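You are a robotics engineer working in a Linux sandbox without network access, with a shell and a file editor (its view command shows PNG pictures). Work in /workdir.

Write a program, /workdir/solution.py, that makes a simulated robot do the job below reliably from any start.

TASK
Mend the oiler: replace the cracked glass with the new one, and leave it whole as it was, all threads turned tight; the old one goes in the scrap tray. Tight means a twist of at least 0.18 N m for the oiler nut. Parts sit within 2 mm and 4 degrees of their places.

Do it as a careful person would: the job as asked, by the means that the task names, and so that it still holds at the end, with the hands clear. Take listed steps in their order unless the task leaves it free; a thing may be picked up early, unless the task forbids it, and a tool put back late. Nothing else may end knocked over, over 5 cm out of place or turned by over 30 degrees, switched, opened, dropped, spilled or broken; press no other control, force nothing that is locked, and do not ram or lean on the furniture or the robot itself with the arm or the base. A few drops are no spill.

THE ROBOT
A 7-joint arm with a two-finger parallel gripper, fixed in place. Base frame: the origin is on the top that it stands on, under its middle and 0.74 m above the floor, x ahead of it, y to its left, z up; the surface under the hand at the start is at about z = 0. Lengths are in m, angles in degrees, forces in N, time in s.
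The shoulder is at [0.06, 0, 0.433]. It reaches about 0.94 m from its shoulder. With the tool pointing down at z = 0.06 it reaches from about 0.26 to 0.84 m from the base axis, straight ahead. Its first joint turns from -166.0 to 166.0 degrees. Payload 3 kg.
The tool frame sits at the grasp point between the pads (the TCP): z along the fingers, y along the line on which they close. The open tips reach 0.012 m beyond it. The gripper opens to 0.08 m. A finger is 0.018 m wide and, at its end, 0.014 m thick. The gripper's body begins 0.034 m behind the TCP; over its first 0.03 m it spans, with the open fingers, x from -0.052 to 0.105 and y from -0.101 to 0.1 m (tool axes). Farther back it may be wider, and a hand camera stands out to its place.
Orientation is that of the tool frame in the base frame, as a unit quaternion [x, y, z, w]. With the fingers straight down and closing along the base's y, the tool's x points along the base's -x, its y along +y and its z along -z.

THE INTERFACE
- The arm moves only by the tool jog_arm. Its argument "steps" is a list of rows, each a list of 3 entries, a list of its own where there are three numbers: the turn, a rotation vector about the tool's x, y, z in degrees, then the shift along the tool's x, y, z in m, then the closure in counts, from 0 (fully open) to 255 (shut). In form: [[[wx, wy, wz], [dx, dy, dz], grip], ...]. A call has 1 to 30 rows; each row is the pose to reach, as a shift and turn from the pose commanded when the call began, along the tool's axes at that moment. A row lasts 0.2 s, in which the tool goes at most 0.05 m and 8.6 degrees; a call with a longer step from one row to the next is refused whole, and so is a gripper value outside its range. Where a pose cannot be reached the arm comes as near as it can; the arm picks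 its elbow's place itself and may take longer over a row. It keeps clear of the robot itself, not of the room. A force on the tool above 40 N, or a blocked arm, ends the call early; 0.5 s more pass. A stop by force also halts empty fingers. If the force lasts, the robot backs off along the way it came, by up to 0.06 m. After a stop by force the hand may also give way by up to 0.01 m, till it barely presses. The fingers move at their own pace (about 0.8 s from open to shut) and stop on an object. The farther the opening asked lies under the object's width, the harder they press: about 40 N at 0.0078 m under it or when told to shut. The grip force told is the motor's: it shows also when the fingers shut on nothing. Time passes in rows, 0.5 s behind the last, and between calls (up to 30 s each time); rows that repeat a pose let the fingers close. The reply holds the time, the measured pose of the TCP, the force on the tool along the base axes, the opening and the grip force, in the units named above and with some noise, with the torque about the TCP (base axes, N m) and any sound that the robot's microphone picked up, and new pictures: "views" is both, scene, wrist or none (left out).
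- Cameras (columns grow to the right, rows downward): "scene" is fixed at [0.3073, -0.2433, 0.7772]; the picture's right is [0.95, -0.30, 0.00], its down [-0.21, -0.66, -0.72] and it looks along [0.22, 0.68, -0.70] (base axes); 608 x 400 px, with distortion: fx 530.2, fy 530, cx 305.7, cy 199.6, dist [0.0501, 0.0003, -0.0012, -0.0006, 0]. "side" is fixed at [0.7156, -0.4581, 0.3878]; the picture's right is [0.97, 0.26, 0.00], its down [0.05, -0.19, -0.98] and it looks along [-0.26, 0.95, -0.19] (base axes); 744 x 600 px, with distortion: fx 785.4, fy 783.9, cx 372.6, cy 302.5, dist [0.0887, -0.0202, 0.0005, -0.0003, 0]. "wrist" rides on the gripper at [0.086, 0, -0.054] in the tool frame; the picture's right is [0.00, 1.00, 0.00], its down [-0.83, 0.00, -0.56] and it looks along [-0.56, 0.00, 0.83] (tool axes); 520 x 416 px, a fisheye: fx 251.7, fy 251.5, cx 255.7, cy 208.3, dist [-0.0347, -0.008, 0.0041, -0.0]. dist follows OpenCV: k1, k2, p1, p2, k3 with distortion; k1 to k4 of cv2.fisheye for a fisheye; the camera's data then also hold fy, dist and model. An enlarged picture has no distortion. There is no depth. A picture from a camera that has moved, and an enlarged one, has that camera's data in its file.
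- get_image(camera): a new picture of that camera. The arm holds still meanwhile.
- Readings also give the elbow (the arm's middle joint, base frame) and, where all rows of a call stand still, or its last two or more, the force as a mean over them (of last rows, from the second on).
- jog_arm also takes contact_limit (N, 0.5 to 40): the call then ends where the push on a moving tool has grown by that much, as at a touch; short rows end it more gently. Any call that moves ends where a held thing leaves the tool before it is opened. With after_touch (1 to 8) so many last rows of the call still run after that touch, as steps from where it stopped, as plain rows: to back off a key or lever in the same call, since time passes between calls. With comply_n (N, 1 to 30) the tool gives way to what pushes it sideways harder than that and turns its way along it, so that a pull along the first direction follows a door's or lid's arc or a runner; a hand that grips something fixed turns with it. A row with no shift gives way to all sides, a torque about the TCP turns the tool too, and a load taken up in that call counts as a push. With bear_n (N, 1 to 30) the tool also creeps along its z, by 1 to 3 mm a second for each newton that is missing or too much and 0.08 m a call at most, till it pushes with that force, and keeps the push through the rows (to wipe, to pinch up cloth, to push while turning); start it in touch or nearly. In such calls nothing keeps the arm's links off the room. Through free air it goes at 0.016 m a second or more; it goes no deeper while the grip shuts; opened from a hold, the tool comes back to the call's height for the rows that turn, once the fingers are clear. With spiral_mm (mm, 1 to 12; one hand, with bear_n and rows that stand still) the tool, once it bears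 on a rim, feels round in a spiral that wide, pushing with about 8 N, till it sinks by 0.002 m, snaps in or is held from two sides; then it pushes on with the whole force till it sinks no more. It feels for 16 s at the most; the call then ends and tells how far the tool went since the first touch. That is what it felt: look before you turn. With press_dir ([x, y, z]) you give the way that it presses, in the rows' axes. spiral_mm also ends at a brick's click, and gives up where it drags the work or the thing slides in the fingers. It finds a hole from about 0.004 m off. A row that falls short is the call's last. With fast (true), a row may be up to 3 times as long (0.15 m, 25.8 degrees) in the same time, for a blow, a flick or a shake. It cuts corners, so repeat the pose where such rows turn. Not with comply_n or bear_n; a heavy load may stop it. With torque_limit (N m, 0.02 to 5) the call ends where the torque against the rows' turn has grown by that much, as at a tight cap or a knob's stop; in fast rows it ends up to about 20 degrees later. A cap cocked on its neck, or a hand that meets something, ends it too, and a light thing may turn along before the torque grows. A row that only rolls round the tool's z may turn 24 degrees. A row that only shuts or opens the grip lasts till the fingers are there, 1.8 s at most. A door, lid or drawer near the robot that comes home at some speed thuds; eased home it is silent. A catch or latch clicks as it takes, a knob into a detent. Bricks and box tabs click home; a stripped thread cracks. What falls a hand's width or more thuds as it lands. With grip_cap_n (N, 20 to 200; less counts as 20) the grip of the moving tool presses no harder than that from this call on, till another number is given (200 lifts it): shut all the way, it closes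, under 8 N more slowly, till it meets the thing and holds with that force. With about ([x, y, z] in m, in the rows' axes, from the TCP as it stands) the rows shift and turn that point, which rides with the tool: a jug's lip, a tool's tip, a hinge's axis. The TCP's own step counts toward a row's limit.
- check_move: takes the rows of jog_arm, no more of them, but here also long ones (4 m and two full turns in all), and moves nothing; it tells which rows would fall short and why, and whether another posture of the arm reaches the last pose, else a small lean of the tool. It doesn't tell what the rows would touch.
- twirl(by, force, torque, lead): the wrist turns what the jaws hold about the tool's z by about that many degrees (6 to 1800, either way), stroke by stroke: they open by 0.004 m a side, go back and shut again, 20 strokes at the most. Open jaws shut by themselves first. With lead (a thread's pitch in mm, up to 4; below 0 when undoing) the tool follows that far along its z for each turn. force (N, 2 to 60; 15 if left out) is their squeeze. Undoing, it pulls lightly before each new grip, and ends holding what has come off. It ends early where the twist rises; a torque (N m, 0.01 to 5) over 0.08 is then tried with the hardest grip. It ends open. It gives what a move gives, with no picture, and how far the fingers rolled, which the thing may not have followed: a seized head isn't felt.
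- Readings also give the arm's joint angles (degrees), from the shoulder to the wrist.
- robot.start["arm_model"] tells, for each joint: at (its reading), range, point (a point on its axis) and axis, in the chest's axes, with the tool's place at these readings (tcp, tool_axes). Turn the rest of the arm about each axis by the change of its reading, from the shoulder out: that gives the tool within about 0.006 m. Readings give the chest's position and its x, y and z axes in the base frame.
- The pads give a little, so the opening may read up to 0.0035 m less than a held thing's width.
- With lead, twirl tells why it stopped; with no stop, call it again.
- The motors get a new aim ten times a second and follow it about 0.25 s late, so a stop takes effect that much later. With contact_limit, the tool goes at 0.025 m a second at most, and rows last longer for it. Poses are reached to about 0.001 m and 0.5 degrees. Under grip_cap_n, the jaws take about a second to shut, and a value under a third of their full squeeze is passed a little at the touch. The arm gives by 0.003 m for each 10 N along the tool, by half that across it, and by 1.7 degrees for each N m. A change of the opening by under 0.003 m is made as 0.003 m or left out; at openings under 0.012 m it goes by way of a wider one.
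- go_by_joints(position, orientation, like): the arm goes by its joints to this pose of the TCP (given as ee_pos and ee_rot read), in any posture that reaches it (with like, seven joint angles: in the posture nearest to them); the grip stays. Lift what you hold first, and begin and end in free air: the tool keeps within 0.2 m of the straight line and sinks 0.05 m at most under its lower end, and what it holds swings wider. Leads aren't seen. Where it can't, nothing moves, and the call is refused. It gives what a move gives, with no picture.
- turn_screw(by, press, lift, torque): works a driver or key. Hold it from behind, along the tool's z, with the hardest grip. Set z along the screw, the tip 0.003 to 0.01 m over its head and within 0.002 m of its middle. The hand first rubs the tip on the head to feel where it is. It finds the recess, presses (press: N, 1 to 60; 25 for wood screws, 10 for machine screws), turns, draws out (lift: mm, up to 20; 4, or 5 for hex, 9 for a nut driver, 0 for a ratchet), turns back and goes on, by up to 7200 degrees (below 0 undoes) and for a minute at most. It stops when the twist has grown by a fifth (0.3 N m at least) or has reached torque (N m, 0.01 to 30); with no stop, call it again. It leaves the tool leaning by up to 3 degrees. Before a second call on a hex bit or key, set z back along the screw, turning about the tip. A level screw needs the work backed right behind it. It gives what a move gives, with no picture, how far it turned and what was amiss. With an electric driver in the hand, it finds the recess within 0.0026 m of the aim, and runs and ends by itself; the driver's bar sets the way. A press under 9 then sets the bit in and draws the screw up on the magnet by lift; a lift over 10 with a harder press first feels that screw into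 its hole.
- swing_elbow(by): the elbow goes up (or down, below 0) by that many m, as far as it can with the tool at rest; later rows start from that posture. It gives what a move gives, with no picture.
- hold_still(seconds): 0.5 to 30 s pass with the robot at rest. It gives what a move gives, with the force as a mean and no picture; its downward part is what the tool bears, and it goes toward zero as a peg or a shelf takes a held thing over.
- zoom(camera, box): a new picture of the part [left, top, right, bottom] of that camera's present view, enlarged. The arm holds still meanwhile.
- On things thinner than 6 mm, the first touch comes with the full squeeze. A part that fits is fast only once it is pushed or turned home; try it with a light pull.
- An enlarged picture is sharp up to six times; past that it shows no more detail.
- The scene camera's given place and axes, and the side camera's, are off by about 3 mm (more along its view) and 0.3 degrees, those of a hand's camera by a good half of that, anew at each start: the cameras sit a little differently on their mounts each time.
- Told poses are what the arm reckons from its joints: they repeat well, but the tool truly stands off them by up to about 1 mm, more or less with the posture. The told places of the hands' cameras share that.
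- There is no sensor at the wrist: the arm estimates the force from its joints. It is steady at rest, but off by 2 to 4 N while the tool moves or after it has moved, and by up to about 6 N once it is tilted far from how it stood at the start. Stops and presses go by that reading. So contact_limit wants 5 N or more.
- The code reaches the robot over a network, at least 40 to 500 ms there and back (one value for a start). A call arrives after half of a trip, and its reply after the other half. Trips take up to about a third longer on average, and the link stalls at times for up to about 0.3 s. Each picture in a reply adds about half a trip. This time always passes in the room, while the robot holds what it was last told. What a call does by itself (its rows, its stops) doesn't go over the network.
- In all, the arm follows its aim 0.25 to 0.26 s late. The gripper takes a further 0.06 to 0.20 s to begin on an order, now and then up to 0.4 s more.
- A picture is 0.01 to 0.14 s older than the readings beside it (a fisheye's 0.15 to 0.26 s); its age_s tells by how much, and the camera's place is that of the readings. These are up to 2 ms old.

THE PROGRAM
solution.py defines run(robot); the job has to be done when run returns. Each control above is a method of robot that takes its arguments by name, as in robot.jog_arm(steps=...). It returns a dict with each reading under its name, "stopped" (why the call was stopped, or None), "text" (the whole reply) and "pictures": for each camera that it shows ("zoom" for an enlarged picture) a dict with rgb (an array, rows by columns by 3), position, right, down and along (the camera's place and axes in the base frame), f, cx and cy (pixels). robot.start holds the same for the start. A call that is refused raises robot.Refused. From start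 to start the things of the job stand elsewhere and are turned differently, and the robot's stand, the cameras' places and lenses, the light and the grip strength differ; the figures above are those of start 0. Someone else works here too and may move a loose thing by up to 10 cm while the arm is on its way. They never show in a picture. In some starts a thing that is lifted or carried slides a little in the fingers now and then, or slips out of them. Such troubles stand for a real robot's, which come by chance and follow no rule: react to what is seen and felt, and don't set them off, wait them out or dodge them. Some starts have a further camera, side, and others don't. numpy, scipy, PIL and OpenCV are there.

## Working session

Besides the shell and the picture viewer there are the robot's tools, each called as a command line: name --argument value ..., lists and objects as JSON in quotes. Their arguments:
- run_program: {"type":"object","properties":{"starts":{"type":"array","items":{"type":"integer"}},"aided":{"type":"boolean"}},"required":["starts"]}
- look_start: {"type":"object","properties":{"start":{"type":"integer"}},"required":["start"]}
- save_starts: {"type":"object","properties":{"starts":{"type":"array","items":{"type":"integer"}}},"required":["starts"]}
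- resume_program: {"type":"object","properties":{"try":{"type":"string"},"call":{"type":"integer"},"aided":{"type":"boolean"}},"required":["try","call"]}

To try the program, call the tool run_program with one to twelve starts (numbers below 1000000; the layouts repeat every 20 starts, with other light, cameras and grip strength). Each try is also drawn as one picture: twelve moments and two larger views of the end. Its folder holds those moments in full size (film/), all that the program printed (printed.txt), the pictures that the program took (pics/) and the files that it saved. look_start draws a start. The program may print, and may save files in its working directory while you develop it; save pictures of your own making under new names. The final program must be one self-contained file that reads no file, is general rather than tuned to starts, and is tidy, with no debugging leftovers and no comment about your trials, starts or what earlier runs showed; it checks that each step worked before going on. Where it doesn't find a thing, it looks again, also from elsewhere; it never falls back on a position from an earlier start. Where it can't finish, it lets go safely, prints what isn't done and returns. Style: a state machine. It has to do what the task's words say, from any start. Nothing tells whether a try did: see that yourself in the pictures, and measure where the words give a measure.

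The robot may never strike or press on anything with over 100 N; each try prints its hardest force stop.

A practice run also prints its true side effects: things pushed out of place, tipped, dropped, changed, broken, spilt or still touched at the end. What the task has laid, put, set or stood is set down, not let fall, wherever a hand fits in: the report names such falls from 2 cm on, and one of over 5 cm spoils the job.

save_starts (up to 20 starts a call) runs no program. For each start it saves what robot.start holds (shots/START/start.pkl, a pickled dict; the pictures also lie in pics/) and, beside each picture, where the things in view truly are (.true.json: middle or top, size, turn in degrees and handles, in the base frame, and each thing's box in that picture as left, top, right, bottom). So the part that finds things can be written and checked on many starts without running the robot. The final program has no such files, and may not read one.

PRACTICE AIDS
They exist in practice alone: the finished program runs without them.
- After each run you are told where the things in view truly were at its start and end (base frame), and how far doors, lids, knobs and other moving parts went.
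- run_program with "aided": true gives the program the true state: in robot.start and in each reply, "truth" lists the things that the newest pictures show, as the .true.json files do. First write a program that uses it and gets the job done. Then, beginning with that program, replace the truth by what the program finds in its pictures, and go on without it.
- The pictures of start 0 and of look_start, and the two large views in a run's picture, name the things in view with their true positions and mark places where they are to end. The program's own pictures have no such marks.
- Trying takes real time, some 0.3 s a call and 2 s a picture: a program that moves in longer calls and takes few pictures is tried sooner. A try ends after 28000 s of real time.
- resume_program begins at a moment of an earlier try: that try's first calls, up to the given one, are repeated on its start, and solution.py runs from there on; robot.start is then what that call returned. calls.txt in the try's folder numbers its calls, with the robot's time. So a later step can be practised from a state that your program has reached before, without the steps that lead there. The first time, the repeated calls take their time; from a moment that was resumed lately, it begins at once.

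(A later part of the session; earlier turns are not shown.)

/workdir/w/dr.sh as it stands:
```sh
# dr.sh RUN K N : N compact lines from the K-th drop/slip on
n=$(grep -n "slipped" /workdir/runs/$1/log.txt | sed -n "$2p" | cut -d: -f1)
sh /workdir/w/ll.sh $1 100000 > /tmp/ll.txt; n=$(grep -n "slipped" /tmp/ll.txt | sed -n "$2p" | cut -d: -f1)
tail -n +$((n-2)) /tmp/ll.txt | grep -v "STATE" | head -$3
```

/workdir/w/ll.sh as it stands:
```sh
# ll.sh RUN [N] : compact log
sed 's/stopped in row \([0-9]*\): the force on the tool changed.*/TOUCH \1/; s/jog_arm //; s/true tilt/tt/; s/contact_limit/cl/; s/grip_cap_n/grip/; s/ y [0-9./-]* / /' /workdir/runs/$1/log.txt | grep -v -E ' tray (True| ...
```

```bash
cd /workdir && cat src/d_hands.py
```

```text
# ---------------------------------------------------------------- finding and handling the parts

PLAY = 0.02          # by how much the fingers open wider than a part
HOVER = 0.045        # height over a grasp from which the last look is taken


class Part:
    """A loose part. `pose` is where it was last seen; `hold` is its pose in tool axes while it is held."""

    def __init__(self, name, shape, neck, waist, force, rests, yellow=True):
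        self.name, self.shape, self.force, self.yellow = name, shape, force, yellow
        self.neck, self.waist = neck, waist     # (height, width) of the grasp when upright, and when not
        self.rests = rests                      # leans that it rests in, and from how far off it drops into each
        self.pose = self.hold = self.lost_at = None
        self.fell = False                       # it is set down anew even if it fell into its place

    @property
    def middle(self):
        return self.shape.middle(self.pose)

    @property
    def upright(self):
        return lean(self.pose.axis) < 45

    @property
    def hold_pitch(self):
        """The tilt of the tool that brings the held part upright; one held end to end counts as lying."""
        x, y, z = self.hold.axis
        return 90.0 if y else np.degrees(np.arctan2(x, -z))

    def grasps(self):
        """Places to grip it, with the width there and a line square to the closing: across, else end to end."""
        pos, axis = self.pose
        height, width = self.neck if self.upright else self.waist
        yield pos + axis * height, width, axis
        if abs(axis[2]) < 0.2:
            yield self.middle + (self.shape.radius - 0.004) * UP, self.shape.height, np.cross(UP, axis)

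    def lose(self, place):
        self.pose, self.hold, self.lost_at = None, None, place


class Worker:
    """Finds, picks up, carries, sets down and seats parts."""

    def __init__(self, robot):
        self.arm = Arm(robot)
        self.bench = None
        any_way = {0: 25, -90: 25, 90: 25, 180: 25}
        self.nut = Part("nut", NUT, (0.0145, 0.028), (0.012, 0.028), 30, any_way)
        self.cover = Part("cover", COVER, (0.022, 0.022), (0.004, 0.058), 30, {0: 55, 180: 25})
        self.old = Part("cracked glass", GLASS, (0.053, 0.05), (0.043, 0.05), 25, any_way)
        self.new = Part("new glass", GLASS, (0.053, 0.05), (0.043, 0.05), 25, any_way, yellow=False)
        self.parts = [self.nut, self.cover, self.old, self.new]

    # -- what is known

    def placed(self, but=None):
        return [p for p in self.parts if p.pose and not p.hold and p is not but]

    def load(self):
        return next((p for p in self.parts if p.hold), None)

    def held_pose(self, part):
        return Pose(self.arm.pos + self.arm.rot.apply(part.hold.pos), self.arm.rot.apply(part.hold.axis))

    def note_hold(self, part, pose):
        """Keeps a pose as seen from the tool; the pads keep the part midway between them."""
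        back = self.arm.rot.inv()
        middle, axis = back.apply(part.shape.middle(pose) - self.arm.pos), back.apply(pose.axis)
        axis = unit(axis * ([1, 0, 1] if abs(axis[1]) < 0.7 else [0, 1, 0]))
        part.hold = Pose(middle * [1, 0, 1] - axis * part.shape.height / 2, axis)

    def hiders(self, part):
        """The opaque things that may stand between the camera and a part."""
        foot = Pose(self.bench.oiler, UP)
        others = [(p.shape, p.pose) for p in self.placed(but=part) if not p.shape.clear]
        return [(STEM, foot), (CUP, foot)] + others

    # -- moving

    def travel(self, goal):
        """Goes over whatever stands on the way."""
        arm, load = self.arm, self.load()
        heights = self.bench.heights(self.placed())
        near = np.any([apart(self.bench.cells, p) < 0.13 for p in np.linspace(arm.pos, goal.pos, 8)], 0)
        hang = max(0.035, np.hypot(load.neck[0], load.shape.radius) if load else 0)
        z = max(heights[near].max() + hang + 0.01, goal.pos[2])
        if arm.pos[2] < z - 2 * MM:
            arm.move(arm.at_height(z), 0.012 if load else 0.03)
        arm.move(goal._replace(pos=at(goal.pos, z)), 0.025 if load else 0.035)
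        arm.unwind()
        if arm.pos[2] > goal.pos[2] + 2 * MM:
            arm.move(goal, 0.02)

    def best_stance(self, options, opening, part):
        """Of (stance, cost) options, the cheapest that leaves the hand room and is within reach, if any."""
        bench = self.bench
        heights = bench.heights(self.placed(but=part))
        grown = [ndimage.maximum_filter(heights, size) for size in (3, 7, 11, 19)]
        beyond = ndimage.distance_transform_edt(bench.unknown() & (apart(bench.cells, UP) > 0.3)) * bench.CELL
        hand = hand_points(opening)
        rated, asked = [], []
        for stance, cost in options:
            points = np.vstack([stance.pos + attitude(stance.yaw, stance.tilt).apply(hand), forearm_points(stance)])
            cells = bench.index(points)
            crowded = [(h[cells] > points[:, 2]).any() for h in grown]
            if not crowded[0] and (part.hold or not part.shape.hides(part.pose, points).any()):
                cost += np.dot(crowded[1:], [3, 2, 1]) + 100 * beyond[cells][:len(hand)].max()
                strain = max(abs(stance.yaw - wrist_middle(stance.pos)) - 90, 0) / 60
                rated.append((cost + strain + abs(stance.yaw - self.arm.yaw) / 300, stance))
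        for _, stance in sorted(rated, key=lambda r: r[0]):
            if all(np.hypot(stance.yaw - s.yaw, stance.tilt - s.tilt) > 12 for s in asked):
                if self.arm.reaches(stance):
                    return stance
                asked.append(stance)
        return None

    def off_floor(self, stance):
        """The stance, raised if need be so that the finger tips stay clear of table or tray."""
        tilt = np.radians(abs(stance.tilt))
        lowest = self.bench.floor(stance.pos) + 0.0135 * np.cos(tilt) + 0.01 * np.sin(tilt)
        return stance._replace(pos=at(stance.pos, max(stance.pos[2], lowest)))

    def yaws(self, place, axis=UP):
        """The yaws within the wrist's range at which the fingers close square to an axis."""
        if np.linalg.norm(axis[:2]) < 0.1:
            yaws = self.arm.yaw + np.arange(-360, 361, 6)
        else:
            yaws = bearing(axis) + 180 * np.arange(-3, 4)
        return yaws[np.abs(yaws - wrist_middle(place)) < 155]

    # -- seeing

    def look_at(self, shape, pose, margin=0.012):
        view = self.arm.look(shape.middle(pose), np.hypot(shape.radius, shape.height / 2) + margin)
        if view is None:
            raise Trouble("the hand camera does not show the place")
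        return view

    def settle(self, part, fit, view):
        """Lets a fit rest flat on what is under it, either way up, unless the picture speaks against that."""
        shape, hiders, bench = part.shape, self.hiders(part), self.bench
        free = refine(shape, fit.pose, [view], (0.005, 0.005, 10), hiders)
        middle, axis = shape.middle(free.pose), free.pose.axis
        floor, ray = at(middle, bench.floor(middle)), middle - view.eye

        def on_stem(axis):
            starts = [Pose(at(bench.oiler, middle[2] + rise) - axis * shape.height / 2, axis)
                      for rise in (0, axis[2] * -0.004, axis[2] * 0.004)[:1 if shape.clear else 3]]
            return best(refine(shape, start, [view], (0.0005, 0.005, 0.1), hiders) for start in starts)

        def on_floor(axis, give):
            pose = shape.resting(floor, axis)
            pose = Pose(pose.pos + at(ray, 0) * (shape.middle(pose) - middle)[2] / ray[2], axis)
            return search(shape, [pose], [view], 0.003, (0.005, 0.0002, give), hiders, keep=1)

        ways_up = [UP] if shape.clear else [UP, -UP]
        if bench.on_oiler(middle):
            rest = best(on_stem(way) for way in ways_up)
        elif abs(axis[2]) > 0.7:
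            rest = best(on_floor(way, 0.1) for way in ways_up)
        else:
            rest = best(on_floor(way[2] * unit(at(axis, 0)), 2) for way in ways_up)
        if shape.extent(free.pose)[0] < floor[2]:
            free = on_floor(axis, 5)
        fit = free if free.score > 1.1 * rest.score else rest
        if shape.clear and fit.pose.axis[2] < -0.5:
            fit = fit._replace(pose=Pose(fit.pose.pos + fit.pose.axis * shape.height, -fit.pose.axis))
        return fit

    def accept(self, part, fit, view):
        """Takes a fit for the part's pose if it is good, of the right colour and not another part's."""
        fit = self.settle(part, fit, view)
        middle = part.shape.middle(fit.pose)
        if fit.score < SEEN or any(np.linalg.norm(p.middle - middle) < 0.012 for p in self.placed(but=part)):
            return False
        own, around = view.yellow_shares(part.shape.outline(fit.pose, view, 2 * MM, self.hiders(part))[0])
        if not (self.bench.on_oiler(middle, 0.07) or (own > around + 0.18 if part.yellow else own < 0.2)):
            return False
        part.pose = fit.pose
        if not self.bench.floor(middle):
            self.bench.bare[apart(self.bench.cells, middle) < part.shape.radius + 0.01] = True
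        return True

    def sight(self, part):
        """Looks for a part close to where it was last seen; forgets its place if it is not there."""
        view = self.look_at(part.shape, part.pose, 0.02)
        half, rise = (0.003, 0.012) if self.bench.on_oiler(part.middle) else (0.012, 0)
        fit = search(part.shape, [part.pose], [view], half, (half, rise + 0.001, 1), self.hiders(part), rise=rise)
        if not self.accept(part, fit, view):
            part.lose(part.middle)
        return part.pose is not None

    def identify(self, part, place, half=0.03):
        """Looks closely for the part, turned any way, with its lowest point about at the place."""
        shape = part.shape
        view = self.arm.look(place + 0.015 * UP, shape.radius + half + 0.02)
        if view is None:
            return False
        poses = [shape.resting(place, axis) for axis in directions(90 if shape is GLASS else 180)]
        return self.accept(part, search(shape, poses, [view], half, (0.01, 0.01, 8), self.hiders(part), 8), view)

    def vantage_points(self, place):
        """Stances for pictures of the table: first over the place, then round the oiler."""
        for wanted in [place] + [self.bench.oiler + offset for offset in ring(0.22, 0, 5)]:
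            centre = at(self.bench.lookout(wanted), OVERVIEW)
            for yaw in sorted(wrist_middle(centre) + np.array([-90, 90]), key=lambda y: abs(y - self.arm.yaw)):
                yield Stance(centre, yaw, 0)

    def survey_table(self):
        load = self.load()
        view = self.arm.picture()
        return view, self.bench.note(view, load and load.shape.middle(self.held_pose(load)))

    def find(self, part):
        """Searches oiler, table and tray for a part, beginning near where it was lost."""
        bench, near = self.bench, part.lost_at
        for stance in self.vantage_points(near):
            self.travel(stance)
            view, _ = self.survey_table()
            spots = [at(s, bench.floor(s)) for s in bench.spots(view, part.yellow)
                     if all(apart(s, p.middle) > 0.02 for p in self.placed(but=part))][:8]
            order = np.argsort([rank + apart(s, near) / 0.1 for rank, s in enumerate(spots)])
            places = [(spots[k], 0.03) for k in order[:4]]
            if bench.tray:
                places.append((bench.tray.pos, 0.05))
            if bench.on_oiler(near, 0.1):
                level = {NUT: STEM.height, COVER: COVER_SEAT, GLASS: GLASS_SEAT}[part.shape]
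                places.insert(0, (at(bench.oiler, level), 0.025))
            if any(self.identify(part, place, half) for place, half in places):
                return
        raise Trouble(f"the {part.name} is nowhere to be seen")

    def locate(self, part):
        if not part.pose:
            self.find(part)

    def check_hold(self, part):
        """Measures how the held part sits in the fingers, where it may have slid."""
        pose = self.held_pose(part)
        view = self.look_at(part.shape, pose)
        starts = [Pose(pose.pos - slide * MM * UP, pose.axis) for slide in (-3, 0, 3, 6, 9)]
        fit = best(refine(part.shape, start, [view], (0.0003, 0.005, 2), self.hiders(part)) for start in starts)
        if fit.score < SEEN:
            raise Trouble(f"the {part.name} does not sit in the fingers as it should")
        self.note_hold(part, fit.pose)

    # -- picking up

    def plan_grasp(self, part):
        """A stance and a width that grip the part as upright in the fingers as the room round it allows."""
        axis = part.pose.axis
        for centre, width, line in part.grasps():
            options = []
            for yaw in self.yaws(centre, line):
                matching = np.degrees(np.arcsin(np.clip(axis @ heading(yaw), -0.5, 0.5)))
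                for tilt in (0, matching, -15, 15, -30, 30, 45, -90):
                    askew = lean(attitude(yaw, tilt).inv().apply(-axis)) * (1 if part.upright else 0.3)
                    options += [(self.off_floor(Stance(centre + lift * UP, yaw, tilt)), askew + lift / MM)
                                for lift in (0, 0.003, 0.006)]
            stance = self.best_stance(options, width + PLAY, part)
            if stance:
                return stance, width
        return None, None

    def pick(self, part):
        """Grips a part wherever and however it rests."""
        arm, part.fell = self.arm, False
        for _ in range(5):
            self.locate(part)
            (pos, axis), (grasp, width) = part.pose, self.plan_grasp(part)
            if not grasp:
                part.lose(part.middle)
                raise Trouble(f"there is no room for the hand at the {part.name}")
            arm.open(width + PLAY)
            self.travel(grasp._replace(pos=grasp.pos + HOVER * UP))
            if self.sight(part):
                shift = part.pose.pos - pos + (part.pose.axis - axis) * ((grasp.pos - pos) @ axis)
                if np.linalg.norm(shift) < 0.005 and part.pose.axis @ axis > 0.995:
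                    break
        else:
            raise Trouble(f"the {part.name} is not where it was seen")
        grasp = grasp._replace(pos=grasp.pos + shift)
        arm.move_exactly(grasp._replace(pos=grasp.pos + 0.025 * UP))
        arm.feel(grasp, 3 * MM)
        if arm.pos[2] > grasp.pos[2] + 3 * MM:
            raise Trouble(f"the fingers met something over the {part.name}")
        arm.close(part.force)
        if not width - 4 * MM < arm.width < width + 2 * MM:
            raise Trouble(f"the fingers did not close on the {part.name}")
        arm.load_width = arm.width
        self.note_hold(part, part.pose)

    def take(self, part):
        """Ends with the part upright in the fingers; one that has fallen over is turned step by step."""
        for _ in range(5):
            self.pick(part)
            if abs(part.hold_pitch) < 10:
                return
            self.put_aside(part)
        raise Trouble(f"the {part.name} could not be stood up")

    # -- setting down

    def stance_for(self, part, place, yaw, tilt):
        """Where the tool is when the held part rests on the place."""
        rotation = attitude(yaw, tilt)
        pose = part.shape.resting(place, rotation.apply(part.hold.axis))
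        return self.off_floor(Stance(pose.pos - rotation.apply(part.hold.pos), yaw, tilt))

    def plan_release(self, part, place):
        """A stance that sets the held part down as upright as the hand can, near a pose that it rests in.

        One that has to be gripped anew is laid so that the hand need not lean towards the oiler for that.
        """
        options, to_oiler = [], unit(self.bench.oiler - place)
        for rest, miss, yaw in product(part.rests, range(-60, 61, 5), self.yaws(place)):
            tilt = wrap(part.hold_pitch - rest - miss)
            if abs(tilt) < 52 and abs(miss) <= part.rests[rest]:
                facing = abs((heading(yaw) if not part.hold.axis[1] else heading(yaw + 90)) @ to_oiler)
                cost = abs(rest) / 2 + abs(miss) + 4 * bool(rest) * facing
                options.append((self.stance_for(part, place, yaw, tilt), cost))
        stance = self.best_stance(options, self.arm.width + PLAY, part)
        if not stance:
            raise Trouble(f"there is no room to set the {part.name} down")
        return stance

    def let_go(self, part):
        """Opens the fingers, lifts them clear and looks how the part has come to rest."""
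        arm = self.arm
        part.pose, part.hold = self.held_pose(part), None
        arm.open(arm.width + PLAY)
        arm.move(arm.at_height(arm.pos[2] + HOVER), 0.015)
        self.sight(part)

    def set_down(self, part, stance):
        """Lowers the held part from over the stance until it touches, and lets go."""
        arm = self.arm
        arm.move(stance._replace(pos=stance.pos + 0.02 * UP), 0.02)
        for _ in range(3):
            arm.feel(self.off_floor(stance._replace(pos=stance.pos - 0.005 * UP)))
            if arm.pos[2] < stance.pos[2] + 0.003:
                break
            self.check_hold(part)
            gap = part.shape.extent(self.held_pose(part))[0] - self.bench.floor(arm.pos)
            if gap < 0.003:
                break
        else:
            raise Trouble(f"something is in the way of the {part.name}")
        self.let_go(part)

    def put_aside(self, part):
        """Sets the held part on a spot that is seen to be bare, with more room round it if it is being turned."""
        for _ in range(3):
            spot = self.bench.free_spot(self.placed(), 0.08 if abs(part.hold_pitch) < 10 else 0.16)
            stance = self.plan_release(part, spot)
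            if apart(spot, self.arm.pos) < 0.04 and self.arm.pos[2] < 0.06:
                self.travel(stance._replace(pos=stance.pos + 0.03 * UP))
            else:
                self.travel(stance._replace(pos=stance.pos + 0.12 * UP))
                self.survey_table()
            if self.bench.room(self.placed())[self.bench.index(spot)] > 0.045:
                self.set_down(part, stance)
                return
        raise Trouble(f"there is no bare spot for the {part.name}")

    # -- seating

    def seat(self, part, mouth, height):
        """Guides the held part over the stem and in at the height `mouth`, lowers it to `height` and lets go.

        A part that the hand cannot bring upright goes on upside down.
        """
        def over_stem(z, yaw):
            tilt = part.hold_pitch if abs(part.hold_pitch) < 100 else wrap(part.hold_pitch + 180)
            return self.stance_for(part, at(self.bench.oiler, z), yaw, tilt)

        arm = self.arm
        options = [(over_stem(STEM.height + 0.012, yaw), 0) for yaw in self.yaws(self.bench.oiler)]
        stance = self.best_stance(options, arm.width, part)
        if not stance:
            raise Trouble(f"the {part.name} cannot be brought over the stem")
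        self.travel(stance)
        self.check_hold(part)
        for attempt in range(3):
            arm.move_exactly(over_stem(mouth + 0.004, stance.yaw))
            arm.feel(over_stem(height - 0.004, stance.yaw))
            if attempt:
                arm.still(bear_n=10, spiral_mm=5, press_dir=arm.rot.inv().apply(-UP).tolist())
            self.check_hold(part)
            if part.shape.extent(self.held_pose(part))[0] < height + 0.002:
                self.let_go(part)
                return
        raise Trouble(f"the {part.name} does not go down to its seat")
```

```bash
cd /workdir && sh w/dr.sh 044_start75 1 400 | tail -n +45 | cut -c1-150 | head -120
```

```text
 461.3    #204 {'grip': 30} [623.2 52.7 18.0] w 57.2 F [-0.8, 0.9, 1.6] g 32.5 tz 0.24  
 461.3  picked cover [2.5 0.0 -2.3]
 461.3   stance [550.1 178.0 182.6] yaw 9 (-56) tilt 45 open 57
 469.5   v038 hold cover [2.7 0.0 -2.8] pitch -135.5 at [550.2 178.4 186.3] score 0.42 ERR [0.1 0.4 -0.7] tt 180
 478.9    #214 {'cl': 6} [549.9 177.7 128.1] w 57.2 F [-0.7, 2.4, 0.6] g 31.8 tz 0.3  TOUCH 26
 480.0   v039 hold cover [2.6 0.0 -2.9] pitch -135.7 at [550.0 177.8 131.9] score 0.38 ERR [1.0 -0.1 -0.1] tt 179
 484.4   v040 settle cover score 0.86 ev 244 [549.6 178.0 131.0] lean 180.0 
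 484.4    check would fall short: row 5, 6, 7 (row 5: joint 2, 5 at its end (1 is at the shoulder); short by 0.001 m and 7.0 d
 484.4    check would fall short: row 6, 7, 8 (row 6: joint 5 at its end (1 is at the shoulder); short by 0.0 m and 12.0 degre
 484.4    check would fall short: row 7, 8 (row 7: joint 2, 5 at its end (1 is at the shoulder); short by 0.001 m and 21.0 deg
 484.4   stance [549.6 178.0 127.0] yaw 45 (-20) tilt -90 open 78
 484.4    check would fall short: row 5, 6, 7 (row 5: joint 2, 5 at its end (1 is at the shoulder); short by 0.001 m and 7.0 d
 484.4    check would fall short: row 6, 7, 8 (row 6: joint 5 at its end (1 is at the shoulder); short by 0.0 m and 12.0 degre
 484.4    check would fall short: row 7, 8 (row 7: joint 2, 5 at its end (1 is at the shoulder); short by 0.001 m and 21.0 deg
 484.4   stance [549.6 178.0 127.0] yaw 45 (-20) tilt -90 open 78
 497.9   v041 settle cover score 0.79 ev 152 [549.3 177.6 132.2] lean 180.0 
 504.7    #238 {'cl': 6} [549.2 177.0 128.0] w 77.2 F [-4.3, 0.4, -2.7] g 0.1 tz -0.66  
 506.1    #239 {'grip': 30} [549.3 177.0 128.1] w 57.4 F [-4.6, 0.4, -1.5] g 32.5 tz -0.67  
 506.1  picked cover [-4.1 0.0 0.4]
 506.1   stance [550.3 178.3 168.1] yaw 45 (-20) tilt 90 open 57
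 515.2 PRINT Trying to put the cover back: the arm did not get there: out of reach.
 515.2    check would fall short: row 1, 2, 3, 4, 5 (row 1: the arm is stretched; short by 0.039 m and 14.0 degrees; another p
 515.2    check would fall short: row 9 (row 9: joint 5 at its end (1 is at the shoulder); short by 0.013 m and 0.0 degrees; n
 515.2    check would fall short: row 9, 10 (row 9: the arm is stretched; short by 0.018 m and 222.0 degrees; another posture 
 515.2   stance [530.2 401.2 23.7] yaw 201 (116) tilt 45 open 77
 529.6    #254 {'cl': 6} [531.0 401.3 23.0] w 57.2 F [-2.2, -0.5, -1.0] g 30.6 tz -0.06  TOUCH 13
 533.5   v043 settle cover score 0.30 ev -89 [535.0 398.9 19.1] lean 39.2 ERR [12.4 4.7 16.6] tt 0
 533.5  find cover [535.8 403.1 27.6]
 542.2   v045 settle cover score 0.75 ev 175 [529.2 398.9 -0.1] lean 0.0 ERR [0.2 1.9 -0.1] tt 0
 542.2    check would fall short: row 1, 2, 3 (row 1: joint 5, 6 at its end (1 is at the shoulder); short by 0.11 m and 13.0 d
 542.2    check would fall short: row 1, 2, 3 (row 1: joint 5, 6 at its end (1 is at the shoulder); short by 0.124 m and 21.0 
 542.2    check would fall short: row 1, 2, 3, 4 (row 1: joint 5, 6 at its end (1 is at the shoulder); short by 0.034 m and 4.
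 542.2    check would fall short: row 1, 2, 3, 4 (row 1: joint 5, 6 at its end (1 is at the shoulder); short by 0.118 m and 19
 542.2    check would fall short: row 2, 3, 4, 5 (row 2: joint 5, 6 at its end (1 is at the shoulder); short by 0.002 m and 15
 542.2    check would fall short: row 1, 2, 3 (row 1: joint 5, 6 at its end (1 is at the shoulder); short by 0.099 m and 10.0 
 542.2    check would fall short: row 1, 2, 3, 4, 5 (row 1: joint 5, 6 at its end (1 is at the shoulder); short by 0.109 m and
 542.2    check would fall short: row 2, 3, 4, 5, 6 (row 2: joint 5, 6 at its end (1 is at the shoulder); short by 0.001 m and
 542.2    check would fall short: row 1, 2, 3, 4, 5, 6 (row 1: joint 5, 6 at its end (1 is at the shoulder); short by 0.099 m 
 542.2    check would fall short: row 2, 3, 4, 5, 6, 7 (row 2: joint 5, 6 at its end (1 is at the shoulder); short by 0.001 m 
 542.2    check would fall short: row 1, 2, 3, 4, 5, 6, 7 (row 1: joint 5, 6 at its end (1 is at the shoulder); short by 0.088
 542.2    check would fall short: row 1, 2, 3 (row 1: joint 5, 6 at its end (1 is at the shoulder); short by 0.067 m and 7.0 d
 542.2    check would fall short: row 2, 3, 4, 5, 6, 7, 8 (row 2: joint 5, 6 at its end (1 is at the shoulder); short by 0.0 m
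 542.2    check would fall short: row 1, 2, 3, 4, 5, 6, 7, 8 (row 1: joint 5, 6 at its end (1 is at the shoulder); short by 0.
 542.2    check would fall short: row 2, 3, 4, 5, 6, 7, 8, 9 (row 2: joint 6 at its end (1 is at the shoulder); short by 0.0 m
 542.2    check would fall short: row 1, 2, 3, 4, 5, 6, 7, 8, 9 (row 1: joint 5, 6 at its end (1 is at the shoulder); short by
 542.2    check would fall short: row 2, 3, 4, 5, 6, 7, 8, 9, 10 (row 2: joint 5, 6 at its end (1 is at the shoulder); short b
 542.2    check would fall short: row 1, 2, 3, 4, 5, 6, 7, 8, 9, 10 (row 1: joint 5, 6 at its end (1 is at the shoulder); shor
 542.2    check would fall short: row 2, 3 (row 2: joint 5, 6 at its end (1 is at the shoulder); short by 0.002 m and 23.0 deg
 542.2    check would fall short: row 2, 3, 4, 5, 6, 7, 8, 9, 10, 11 (row 2: joint 5, 6 at its end (1 is at the shoulder); sho
 542.2    check would fall short: row 1, 2, 3 (row 1: joint 5, 6 at its end (1 is at the shoulder); short by 0.086 m and 14.0 
 542.2    check would fall short: row 1, 2, 3, 4, 5, 6, 7, 8, 9, 10, 11 (row 1: joint 5, 6 at its end (1 is at the shoulder); 
 542.2    check would fall short: row 2, 3, 4 (row 2: joint 5, 6 at its end (1 is at the shoulder); short by 0.001 m and 12.0 
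 542.2    check would fall short: row 2, 3, 4, 5, 6, 7, 8, 9, 10, 11, 12 (row 2: joint 5, 6 at its end (1 is at the shoulder);
 542.2    check would fall short: row 2, 3, 4, 5, 6, 7, 8, 9, 10, 11, 12, 13 (row 2: joint 5, 6 at its end (1 is at the should
 542.2    check would fall short: row 2, 3, 4, 5, 6, 7, 8, 9, 10, 11, 12, 13 (row 2: joint 5, 6 at its end (1 is at the should
 542.2    check would fall short: row 2, 3, 4 (row 2: joint 6 at its end (1 is at the shoulder); short by 0.001 m and 19.0 deg
 542.2    check would fall short: row 2, 3 (row 2: joint 5, 6 at its end (1 is at the shoulder); short by 0.001 m and 13.0 deg
 542.2    check would fall short: row 1, 2, 3, 4 (row 1: joint 5, 6 at its end (1 is at the shoulder); short by 0.109 m and 13
 542.2    check would fall short: row 1, 2, 3 (row 1: joint 5, 6 at its end (1 is at the shoulder); short by 0.109 m and 17.0 
 542.2    check would fall short: row 2, 3, 4, 5 (row 2: joint 5, 6 at its end (1 is at the shoulder); short by 0.0 m and 17.0
 542.2    check would fall short: row 2, 3, 4 (row 2: joint 5, 6 at its end (1 is at the shoulder); short by 0.001 m and 19.0 
 542.2    check would fall short: row 1, 2, 3, 4, 5 (row 1: joint 5, 6 at its end (1 is at the shoulder); short by 0.12 m and 
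 542.2    check would fall short: row 2, 3, 4, 5 (row 2: joint 5, 6 at its end (1 is at the shoulder); short by 0.0 m and 13.0
 542.2    check would fall short: row 1, 2, 3, 4, 5, 6 (row 1: joint 5, 6 at its end (1 is at the shoulder); short by 0.023 m 
 542.2    check would fall short: row 2, 3, 4 (row 2: joint 5, 6 at its end (1 is at the shoulder); short by 0.0 m and 17.0 de
 542.2    check would fall short: row 2, 3, 4, 5, 6 (row 2: joint 5, 6 at its end (1 is at the shoulder); short by 0.001 m and
 542.2    check would fall short: row 1, 2 (row 1: joint 5, 6 at its end (1 is at the shoulder); short by 0.12 m and 17.0 degr
 542.2    check would fall short: row 2, 3, 4, 5, 6, 7 (row 2: joint 5, 6 at its end (1 is at the shoulder); short by 0.0 m an
 542.2    check would fall short: row 1, 2, 3, 4, 5, 6 (row 1: joint 5, 6 at its end (1 is at the shoulder); short by 0.065 m 
 542.2    check would fall short: row 1, 2, 3, 4, 5, 6, 7 (row 1: joint 5, 6 at its end (1 is at the shoulder); short by 0.11 
 542.2    check would fall short: row 2, 3, 4, 5, 6, 7 (row 2: joint 5, 6 at its end (1 is at the shoulder); short by 0.002 m 
 542.2    check would fall short: row 1, 2, 3, 4, 5, 6, 7, 8 (row 1: joint 5, 6 at its end (1 is at the shoulder); short by 0.
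 542.2    check would fall short: row 2, 3, 4, 5, 6, 7, 8 (row 2: joint 5, 6 at its end (1 is at the shoulder); short by 0.0 m
 542.2    check would fall short: row 2, 3, 4, 5, 6, 7, 8, 9 (row 2: joint 5, 6 at its end (1 is at the shoulder); short by 0.
 542.2    check would fall short: row 2, 3, 4, 5, 6, 7, 8, 9 (row 2: joint 5, 6 at its end (1 is at the shoulder); short by 0.
 542.2    check would fall short: row 2, 3, 4, 5, 6, 7, 8, 9, 10 (row 2: joint 5, 6 at its end (1 is at the shoulder); short b
 542.2    check would fall short: row 2, 3, 4, 5, 6, 7, 8, 9, 10 (row 2: joint 5, 6 at its end (1 is at the shoulder); short b
 542.2    check would fall short: row 1, 2, 3, 4, 5, 6, 7, 8, 9, 10 (row 1: joint 5, 6 at its end (1 is at the shoulder); shor
 542.2    check would fall short: row 2, 3, 4, 5, 6, 7, 8, 9, 10, 11 (row 2: joint 5, 6 at its end (1 is at the shoulder); sho
 542.2    check would fall short: row 2, 3, 4 (row 2: joint 5, 6 at its end (1 is at the shoulder); short by 0.0 m and 17.0 de
 542.2    check would fall short: row 2, 3 (row 2: joint 5, 6 at its end (1 is at the shoulder); short by 0.001 m and 6.0 degr
 542.2    check would fall short: row 2, 3, 4, 5, 6, 7, 8, 9, 10, 11 (row 2: joint 5, 6 at its end (1 is at the shoulder); sho
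 542.2    check would fall short: row 1, 2, 3, 4, 5, 6, 7, 8, 9, 10, 11 (row 1: joint 5, 6 at its end (1 is at the shoulder); 
 542.2    check would fall short: row 2, 3 (row 2: joint 5, 6 at its end (1 is at the shoulder); short by 0.002 m and 8.0 degr
 542.2    check would fall short: row 2, 3, 4 (row 2: joint 5, 6 at its end (1 is at the shoulder); short by 0.001 m and 22.0 
 542.2    check would fall short: row 2, 3, 4, 5, 6, 7, 8, 9, 10, 11, 12 (row 2: joint 5, 6 at its end (1 is at the shoulder);
 542.2    check would fall short: row 2, 3, 4, 5, 6, 7, 8, 9, 10, 11, 12 (row 2: joint 5, 6 at its end (1 is at the shoulder);
 542.2    check would fall short: row 2, 3, 4, 5, 6, 7, 8, 9, 10, 11, 12, 13 (row 2: joint 5, 6 at its end (1 is at the should
 542.2    check would fall short: row 2, 3, 4, 5, 6, 7, 8, 9, 10, 11, 12, 13 (row 2: joint 5, 6 at its end (1 is at the should
 542.2    check would fall short: row 1, 2, 3, 4 (row 1: joint 5, 6 at its end (1 is at the shoulder); short by 0.125 m and 21
 542.2    check would fall short: row 2, 3, 4, 5 (row 2: joint 5, 6 at its end (1 is at the shoulder); short by 0.001 m and 18
 542.2    check would fall short: row 1, 2, 3, 4, 5 (row 1: joint 5, 6 at its end (1 is at the shoulder); short by 0.108 m and
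 542.2    check would fall short: row 1, 2, 3, 4 (row 1: joint 5, 6 at its end (1 is at the shoulder); short by 0.124 m and 20
 542.2    check would fall short: row 2, 3, 4, 5, 6 (row 2: joint 5, 6 at its end (1 is at the shoulder); short by 0.0 m and 9
 542.2    check would fall short: row 1, 2, 3, 4, 5, 6, 7 (row 1: joint 5, 6 at its end (1 is at the shoulder); short by 0.045
 542.2    check would fall short: row 2, 3, 4, 5, 6, 7 (row 2: joint 5, 6 at its end (1 is at the shoulder); short by 0.001 m 
 542.2    check would fall short: row 2, 3, 4, 5, 6, 7, 8 (row 2: joint 5, 6 at its end (1 is at the shoulder); short by 0.001
 542.2   stance [529.2 398.9 24.9] yaw 200 (115) tilt 30 open 42
 564.3   v046 settle cover score 0.75 ev 172 [528.8 397.2 -0.2] lean 0.0 ERR [-0.2 0.2 -0.2] tt 0
 571.6    #341 {'cl': 6} [529.0 397.1 24.7] w 42.0 F [-0.9, 0.5, 1.7] g 0.1 tz -0.17  
 573.1    #342 {'grip': 30} [528.8 396.7 24.5] w 21.3 F [-0.7, 0.0, 0.8] g 31.5 tz -0.25  
 573.1  picked cover [-12.1 0.0 21.5]
 573.1   stance [408.9 -43.8 24.7] yaw 116 (79) tilt 30 open 41
 575.1    #344 {} [529.2 396.7 81.3] w 0.0 F [-1.4, 0.5, -0.4] g 24.5 tz -0.24  stopped in row 5: the held thing left the tool; the commanded pose is 
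 575.1 PRINT Trying to put the cover back: the part has slipped out of the fingers.
 578.0  find cover [529.2 396.7 81.3]
 585.5   v048 settle cover score 0.80 ev 204 [529.7 395.6 -0.1] lean 0.0 ERR [0.7 1.6 -0.1] tt 0
 585.5    check would fall short: row 1, 2, 3 (row 1: joint 5, 6 at its end (1 is at the shoulder); short by 0.123 m and 20.0 
 585.5    check would fall short: row 2, 3, 4 (row 2: joint 5, 6 at its end (1 is at the shoulder); short by 0.002 m and 15.0 
 585.5    check would fall short: row 1, 2, 3, 4 (row 1: joint 5, 6 at its end (1 is at the shoulder); short by 0.11 m and 18.
 585.5    check would fall short: row 1, 2, 3 (row 1: joint 5, 6 at its end (1 is at the shoulder); short by 0.11 m and 12.0 d
 585.5    check would fall short: row 2, 3, 4, 5 (row 2: joint 5, 6 at its end (1 is at the shoulder); short by 0.0 m and 13.0
 585.5    check would fall short: row 1, 2, 3, 4, 5 (row 1: joint 5, 6 at its end (1 is at the shoulder); short by 0.078 m and
 585.5    check would fall short: row 2, 3, 4, 5, 6 (row 2: joint 5, 6 at its end (1 is at the shoulder); short by 0.002 m and
 585.5    check would fall short: row 1, 2, 3, 4, 5, 6 (row 1: joint 5, 6 at its end (1 is at the shoulder); short by 0.056 m 
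 585.5    check would fall short: row 1, 2, 3 (row 1: joint 5, 6 at its end (1 is at the shoulder); short by 0.099 m and 9.0 d
 585.5    check would fall short: row 2, 3, 4, 5, 6, 7 (row 2: joint 5, 6 at its end (1 is at the shoulder); short by 0.001 m 
 585.5    check would fall short: row 1, 2, 3, 4, 5, 6, 7 (row 1: joint 5, 6 at its end (1 is at the shoulder); short by 0.034
 585.5    check would fall short: row 2, 3, 4, 5, 6, 7, 8 (row 2: joint 5, 6 at its end (1 is at the shoulder); short by 0.001
 585.5    check would fall short: row 1, 2, 3, 4, 5, 6, 7, 8 (row 1: joint 5, 6 at its end (1 is at the shoulder); short by 0.
```

```bash
cd /workdir && cat src/c_arm.py; sh w/dr.sh 044_start75 1 4000 | grep -v "check would" | tail -n +70 | cut -c1-150 | head -40
```

```text
# ---------------------------------------------------------------- the arm

SHOULDER = np.array([0.06, 0.0, 0.433])
WRIST_BACK, WRIST_REACH = 0.21, 0.79     # from the tool back to the wrist, and from there to the shoulder
FULL_OPENING = 0.08
FOREARM = box_points((0, 150), (-130, 130), (44, 45))
OVERVIEW = 0.33                          # height of the tool for pictures of the table

Stance = namedtuple("Stance", "pos yaw tilt")


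class Trouble(Exception):
    """A step did not work; its state may be tried again."""


def wrap(angle):
    return (angle + 180) % 360 - 180


def attitude(yaw, tilt):
    """Fingers down and the camera looking along the yaw; a positive tilt lifts the camera's side."""
    return Rotation.from_euler("ZY", [yaw, 180 + tilt], degrees=True)


def wrist_middle(place):
    """The yaw at which the last joint is in the middle of its range."""
    return bearing(place - SHOULDER) + 45


def hand_points(opening):
    """Points that fill the fingers, palm, camera and wrist, in tool axes."""
    inner = opening / 2 / MM
    boxes = [((-26, 26), (-101, 101), (-100, -34)), ((-52, -26), (-17, 17), (-80, -36)),
             ((70, 94), (-15, 15), (-75, -45)), ((94, 105), (-15, 15), (-75, -60)),
             ((-45, 45), (-90, 45), (-250, -100))]
    for side in (1, -1):
        boxes += [((-9, 9), (side * inner, side * (inner + 14)), (-10, 12)),
                  ((-10, 10), (side * (inner + 10), side * (inner + 26)), (-34, -14))]
    return np.vstack([box_points(*box) for box in boxes])


def forearm_points(stance):
    """Points on the near face of the forearm's end, which stands out from the wrist towards the elbow."""
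    along = attitude(stance.yaw, stance.tilt).apply(UP)
    wrist = stance.pos - WRIST_BACK * along
    across = unit(np.cross(along, at((SHOULDER + wrist) / 2, SHOULDER[2] + 0.15) - wrist))
    return wrist + FOREARM @ [np.cross(across, along), across, along]


class Arm:
    """Moves in terms of place, yaw and tilt, and takes pictures."""

    def __init__(self, robot):
        self.robot = robot
        self.grip = 0
        self.load_width = None
        self.mount = np.zeros(6)
        self.read(robot.start)
        self.lens = robot.start["pictures"]["wrist"]
        self.lens_place = self.rot.inv().apply(np.array(self.lens["position"]) - self.pos)
        self.lens_axes = self.rot.inv().apply([self.lens[k] for k in ("right", "down", "along")])

    def read(self, reply):
        self.pos = np.array(reply["ee_pos"], float)
        self.rot = Rotation.from_quat(reply["ee_rot"])
        self.width = reply["width"]
        self.joints = reply["joint angles"]
        self.torque = np.array(reply["ft_torque"], float)
        _, across, along = self.rot.as_matrix().T
        rough = bearing(self.pos - SHOULDER) - self.joints[6]
        self.yaw = rough + wrap(bearing(across) - 90 - rough)
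        self.tilt = np.degrees(np.arctan2(-along @ heading(self.yaw), -along[2]))

    def call(self, control, **arguments):
        """Runs a control and tells why it stopped, if it did; a lost load is a Trouble."""
        reply = getattr(self.robot, control)(**arguments)
        self.read(reply)
        stopped = reply["stopped"] or ""
        if self.load_width and (self.width < self.load_width - 4 * MM or "left the tool" in stopped):
            self.load_width = None
            raise Trouble("the part has slipped out of the fingers")
        return stopped

    def row(self, pos, yaw, tilt):
        back = self.rot.inv()
        turn = (back * attitude(yaw, tilt)).as_rotvec(degrees=True)
        return [turn.tolist(), back.apply(pos - self.pos).tolist(), self.grip]

    def path(self, goal, stride):
        """Stances that lead to the goal on an arc round the base."""
        a, b = (np.array([apart(p, SHOULDER), bearing(p - SHOULDER), p[2], yaw, tilt])
                for p, yaw, tilt in ((self.pos, self.yaw, self.tilt), goal))
        d = b - a
        length = np.linalg.norm([d[0], max(a[0], b[0]) * np.radians(d[1]), d[2]])
        count = int(max(length / stride, np.hypot(d[3], d[4]) / 7.5)) + 1
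        return [Stance(at(SHOULDER + r * heading(azimuth), z), yaw, tilt)
                for r, azimuth, z, yaw, tilt in np.linspace(a, b, count + 1)[1:]]

    def follow(self, stances, **limits):
        for first in range(0, len(stances), 30):
            stopped = self.call("jog_arm", steps=[self.row(*s) for s in stances[first:first + 30]], **limits)
            if stopped:
                return stopped
        return ""

    def move(self, goal, stride=0.03):
        stopped = self.follow(self.path(goal, stride))
        if stopped or np.linalg.norm(self.pos - goal.pos) > 8 * MM:
            raise Trouble(f"the arm did not get there: {stopped or 'out of reach'}")

    def move_exactly(self, goal):
        self.move(goal, 0.01)
        for _ in range(2):
            if np.linalg.norm(self.pos - goal.pos) > 0.3 * MM:
                self.move(goal)

    def at_height(self, z):
        return Stance(at(self.pos, z), self.yaw, self.tilt)

    def feel(self, goal, stride=2 * MM):
        """Moves slowly towards the goal and tells whether a touch stopped it."""
        return bool(self.follow(self.path(goal, stride), contact_limit=6))

    def unwind(self):
        """Brings the elbow back over the arm, well up in the air, before it wanders round the shoulder.

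        It does that when the upper arm passes the vertical with the elbow out to one side.
        """
        if abs(self.joints[2]) > (70 if self.joints[1] > 8 else 20):
            self.move(self.at_height(max(self.pos[2], OVERVIEW)))
            azimuth = bearing(self.pos - SHOULDER)
            with suppress(self.robot.Refused):
                self.call("go_by_joints", position=self.pos.tolist(), orientation=self.rot.as_quat().tolist(),
                          like=[azimuth, 0, 0, self.joints[3], 0, 45, azimuth - self.yaw])

    def reaches(self, goal):
        """Whether the arm can come down on the goal from above, with some way to spare."""
        wrist = goal.pos - attitude(goal.yaw, goal.tilt).apply([0, 0, WRIST_BACK])
        if np.linalg.norm(wrist - SHOULDER) > WRIST_REACH:
            return False
        way = [s._replace(pos=at(s.pos, 0.2)) for s in self.path(goal, 1.0)[::-3][::-1]]
        way.append(goal._replace(pos=goal.pos - 0.008 * (UP + unit(at(goal.pos, 0)))))
        text = self.robot.check_move(steps=[self.row(*s) for s in way])["text"]
        return "fall short" not in text or ("joint 3" in text and "another posture" in text)

    def still(self, **limits):
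        return self.call("jog_arm", steps=[[[0, 0, 0], [0, 0, 0], self.grip]] * 2, **limits)

    def roll(self, turn):
        """Turns the hand clockwise about its axis and tells the twist against that."""
        self.call("jog_arm", steps=[[[0, 0, turn], [0, 0, 0], self.grip]])
        return self.torque[2]

    def open(self, width=FULL_OPENING):
        self.load_width = None
        self.grip = int(255 * max(0, 1 - width / FULL_OPENING))
        self.still()

    def close(self, force):
        self.grip = 255
        self.still(grip_cap_n=force)

    def hand(self):
        return self.pos, self.rot, self.width

    def picture(self, camera="wrist"):
        self.call("hold_still", seconds=0.5)
        picture = self.robot.get_image(camera=camera)["pictures"][camera]
        return View(picture, self.hand() if camera == "wrist" else None, self.mount)

    def look(self, target, radius, camera="wrist"):
        """An enlarged view of a ball round the target, or None where the camera does not show it."""
        lens = self.robot.start["pictures"][camera]
        eye, axes = lens["position"], np.array([lens[k] for k in ("right", "down", "along")])
        if camera == "wrist":
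            self.call("hold_still", seconds=0.5)
            eye, axes = self.pos + self.rot.apply(self.lens_place), self.rot.apply(self.lens_axes)
        ray = axes @ (target - eye)
        size = np.array(lens["rgb"].shape[1::-1])
        centre = project(lens, ray)
        if unit(ray)[2] < 0.5 or (centre < 8).any() or (centre > size - 8).any():
            return None
        half = int(np.clip(lens["f"] * radius / np.linalg.norm(ray), 40, 150))
        left, top = np.clip(centre - half, 0, size - 2 * half - 1).astype(int).tolist()
        reply = self.robot.zoom(camera=camera, box=[left, top, left + 2 * half, top + 2 * half])
        return View(reply["pictures"]["zoom"], self.hand() if camera == "wrist" else None, self.mount)
 573.1   stance [408.9 -43.8 24.7] yaw 116 (79) tilt 30 open 41
 575.1    #344 {} [529.2 396.7 81.3] w 0.0 F [-1.4, 0.5, -0.4] g 24.5 tz -0.24  stopped in row 5: the held thing left the tool; the commanded pose is 
 575.1 PRINT Trying to put the cover back: the part has slipped out of the fingers.
 578.0  find cover [529.2 396.7 81.3]
 585.5   v048 settle cover score 0.80 ev 204 [529.7 395.6 -0.1] lean 0.0 ERR [0.7 1.6 -0.1] tt 0
 585.5   stance [529.7 395.6 24.9] yaw 176 (91) tilt 30 open 42
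 606.1   v049 settle cover score 0.76 ev 174 [529.2 394.3 -0.1] lean 0.1 ERR [0.2 0.3 -0.1] tt 0
 613.3    #422 {'cl': 6} [529.7 393.9 24.8] w 42.0 F [-1.5, 0.6, 1.0] g 0.0 tz -0.1  
 614.7    #423 {'grip': 30} [529.7 394.0 24.7] w 21.1 F [-1.5, 0.8, 1.0] g 32.1 tz -0.1  
 614.7  picked cover [-13.0 -0.0 21.2]
 614.7   stance [409.2 -44.5 24.8] yaw 116 (79) tilt 30 open 41
 634.7    #432 {'cl': 6} [409.3 -44.4 28.9] w 20.9 F [-0.1, 1.3, -0.5] g 32.0 tz -0.14  TOUCH 10
 635.9   v051 hold cover [-15.2 -0.0 24.5] pitch 30.2 at [408.8 -43.7 0.0] score 0.74 ERR [-0.2 0.3 0.0] tt 0
 640.7   v052 settle cover score 0.83 ev 216 [409.0 -43.6 -0.1] lean 0.0 ERR [0.0 0.4 -0.1] tt 0
 640.7   stance [409.0 -43.6 21.9] yaw 122 (85) tilt 0 open 42
 650.3   v053 settle cover score 0.82 ev 214 [408.8 -43.9 -0.0] lean 0.0 ERR [-0.3 0.1 -0.0] tt 0
 657.2    #449 {'cl': 6} [408.5 -44.0 22.3] w 40.9 F [0.0, -1.4, 0.1] g 0.0 tz 0.01  
 658.6    #450 {'grip': 30} [408.5 -44.1 22.3] w 21.3 F [-0.3, -0.8, 0.3] g 32.4 tz -0.01  
 658.6  picked cover [-0.2 0.0 22.3]
 658.6   stance [550.0 177.9 186.3] yaw 122 (57) tilt 0 open 21
 661.1    #452 {} [409.6 -43.4 121.5] w 0.0 F [-0.2, 0.3, 1.1] g 18.9 tz -0.12  stopped in row 9: the held thing left the tool; the commanded pose is 
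 661.1 PRINT Trying to put the cover back: the part has slipped out of the fingers.
 663.9  find cover [409.6 -43.4 121.5]
 665.3 PRINT Trying to put the cover back: the arm did not get there: out of reach.
 667.5 PRINT Trying to put the cover back: the arm did not get there: out of reach.
 669.7 PRINT Trying to put the cover back: the arm did not get there: out of reach.
 672.0 PRINT Trying to put the cover back: the arm did not get there: out of reach.
 673.9 PRINT Trying to put the cover back: the arm did not get there: out of reach.
 675.8 PRINT Trying to put the cover back: the arm did not get there: out of reach.
 677.7 PRINT Trying to put the cover back: the arm did not get there: out of reach.
 679.5 PRINT Trying to put the cover back: the arm did not get there: out of reach.
 681.4 PRINT Trying to put the cover back: the arm did not get there: out of reach.
 683.3 PRINT Trying to put the cover back: the arm did not get there: out of reach.
 685.2 PRINT Not done: put the cover back; set the nut on its thread; screw the nut down; turn the nut tight; check the work.
```

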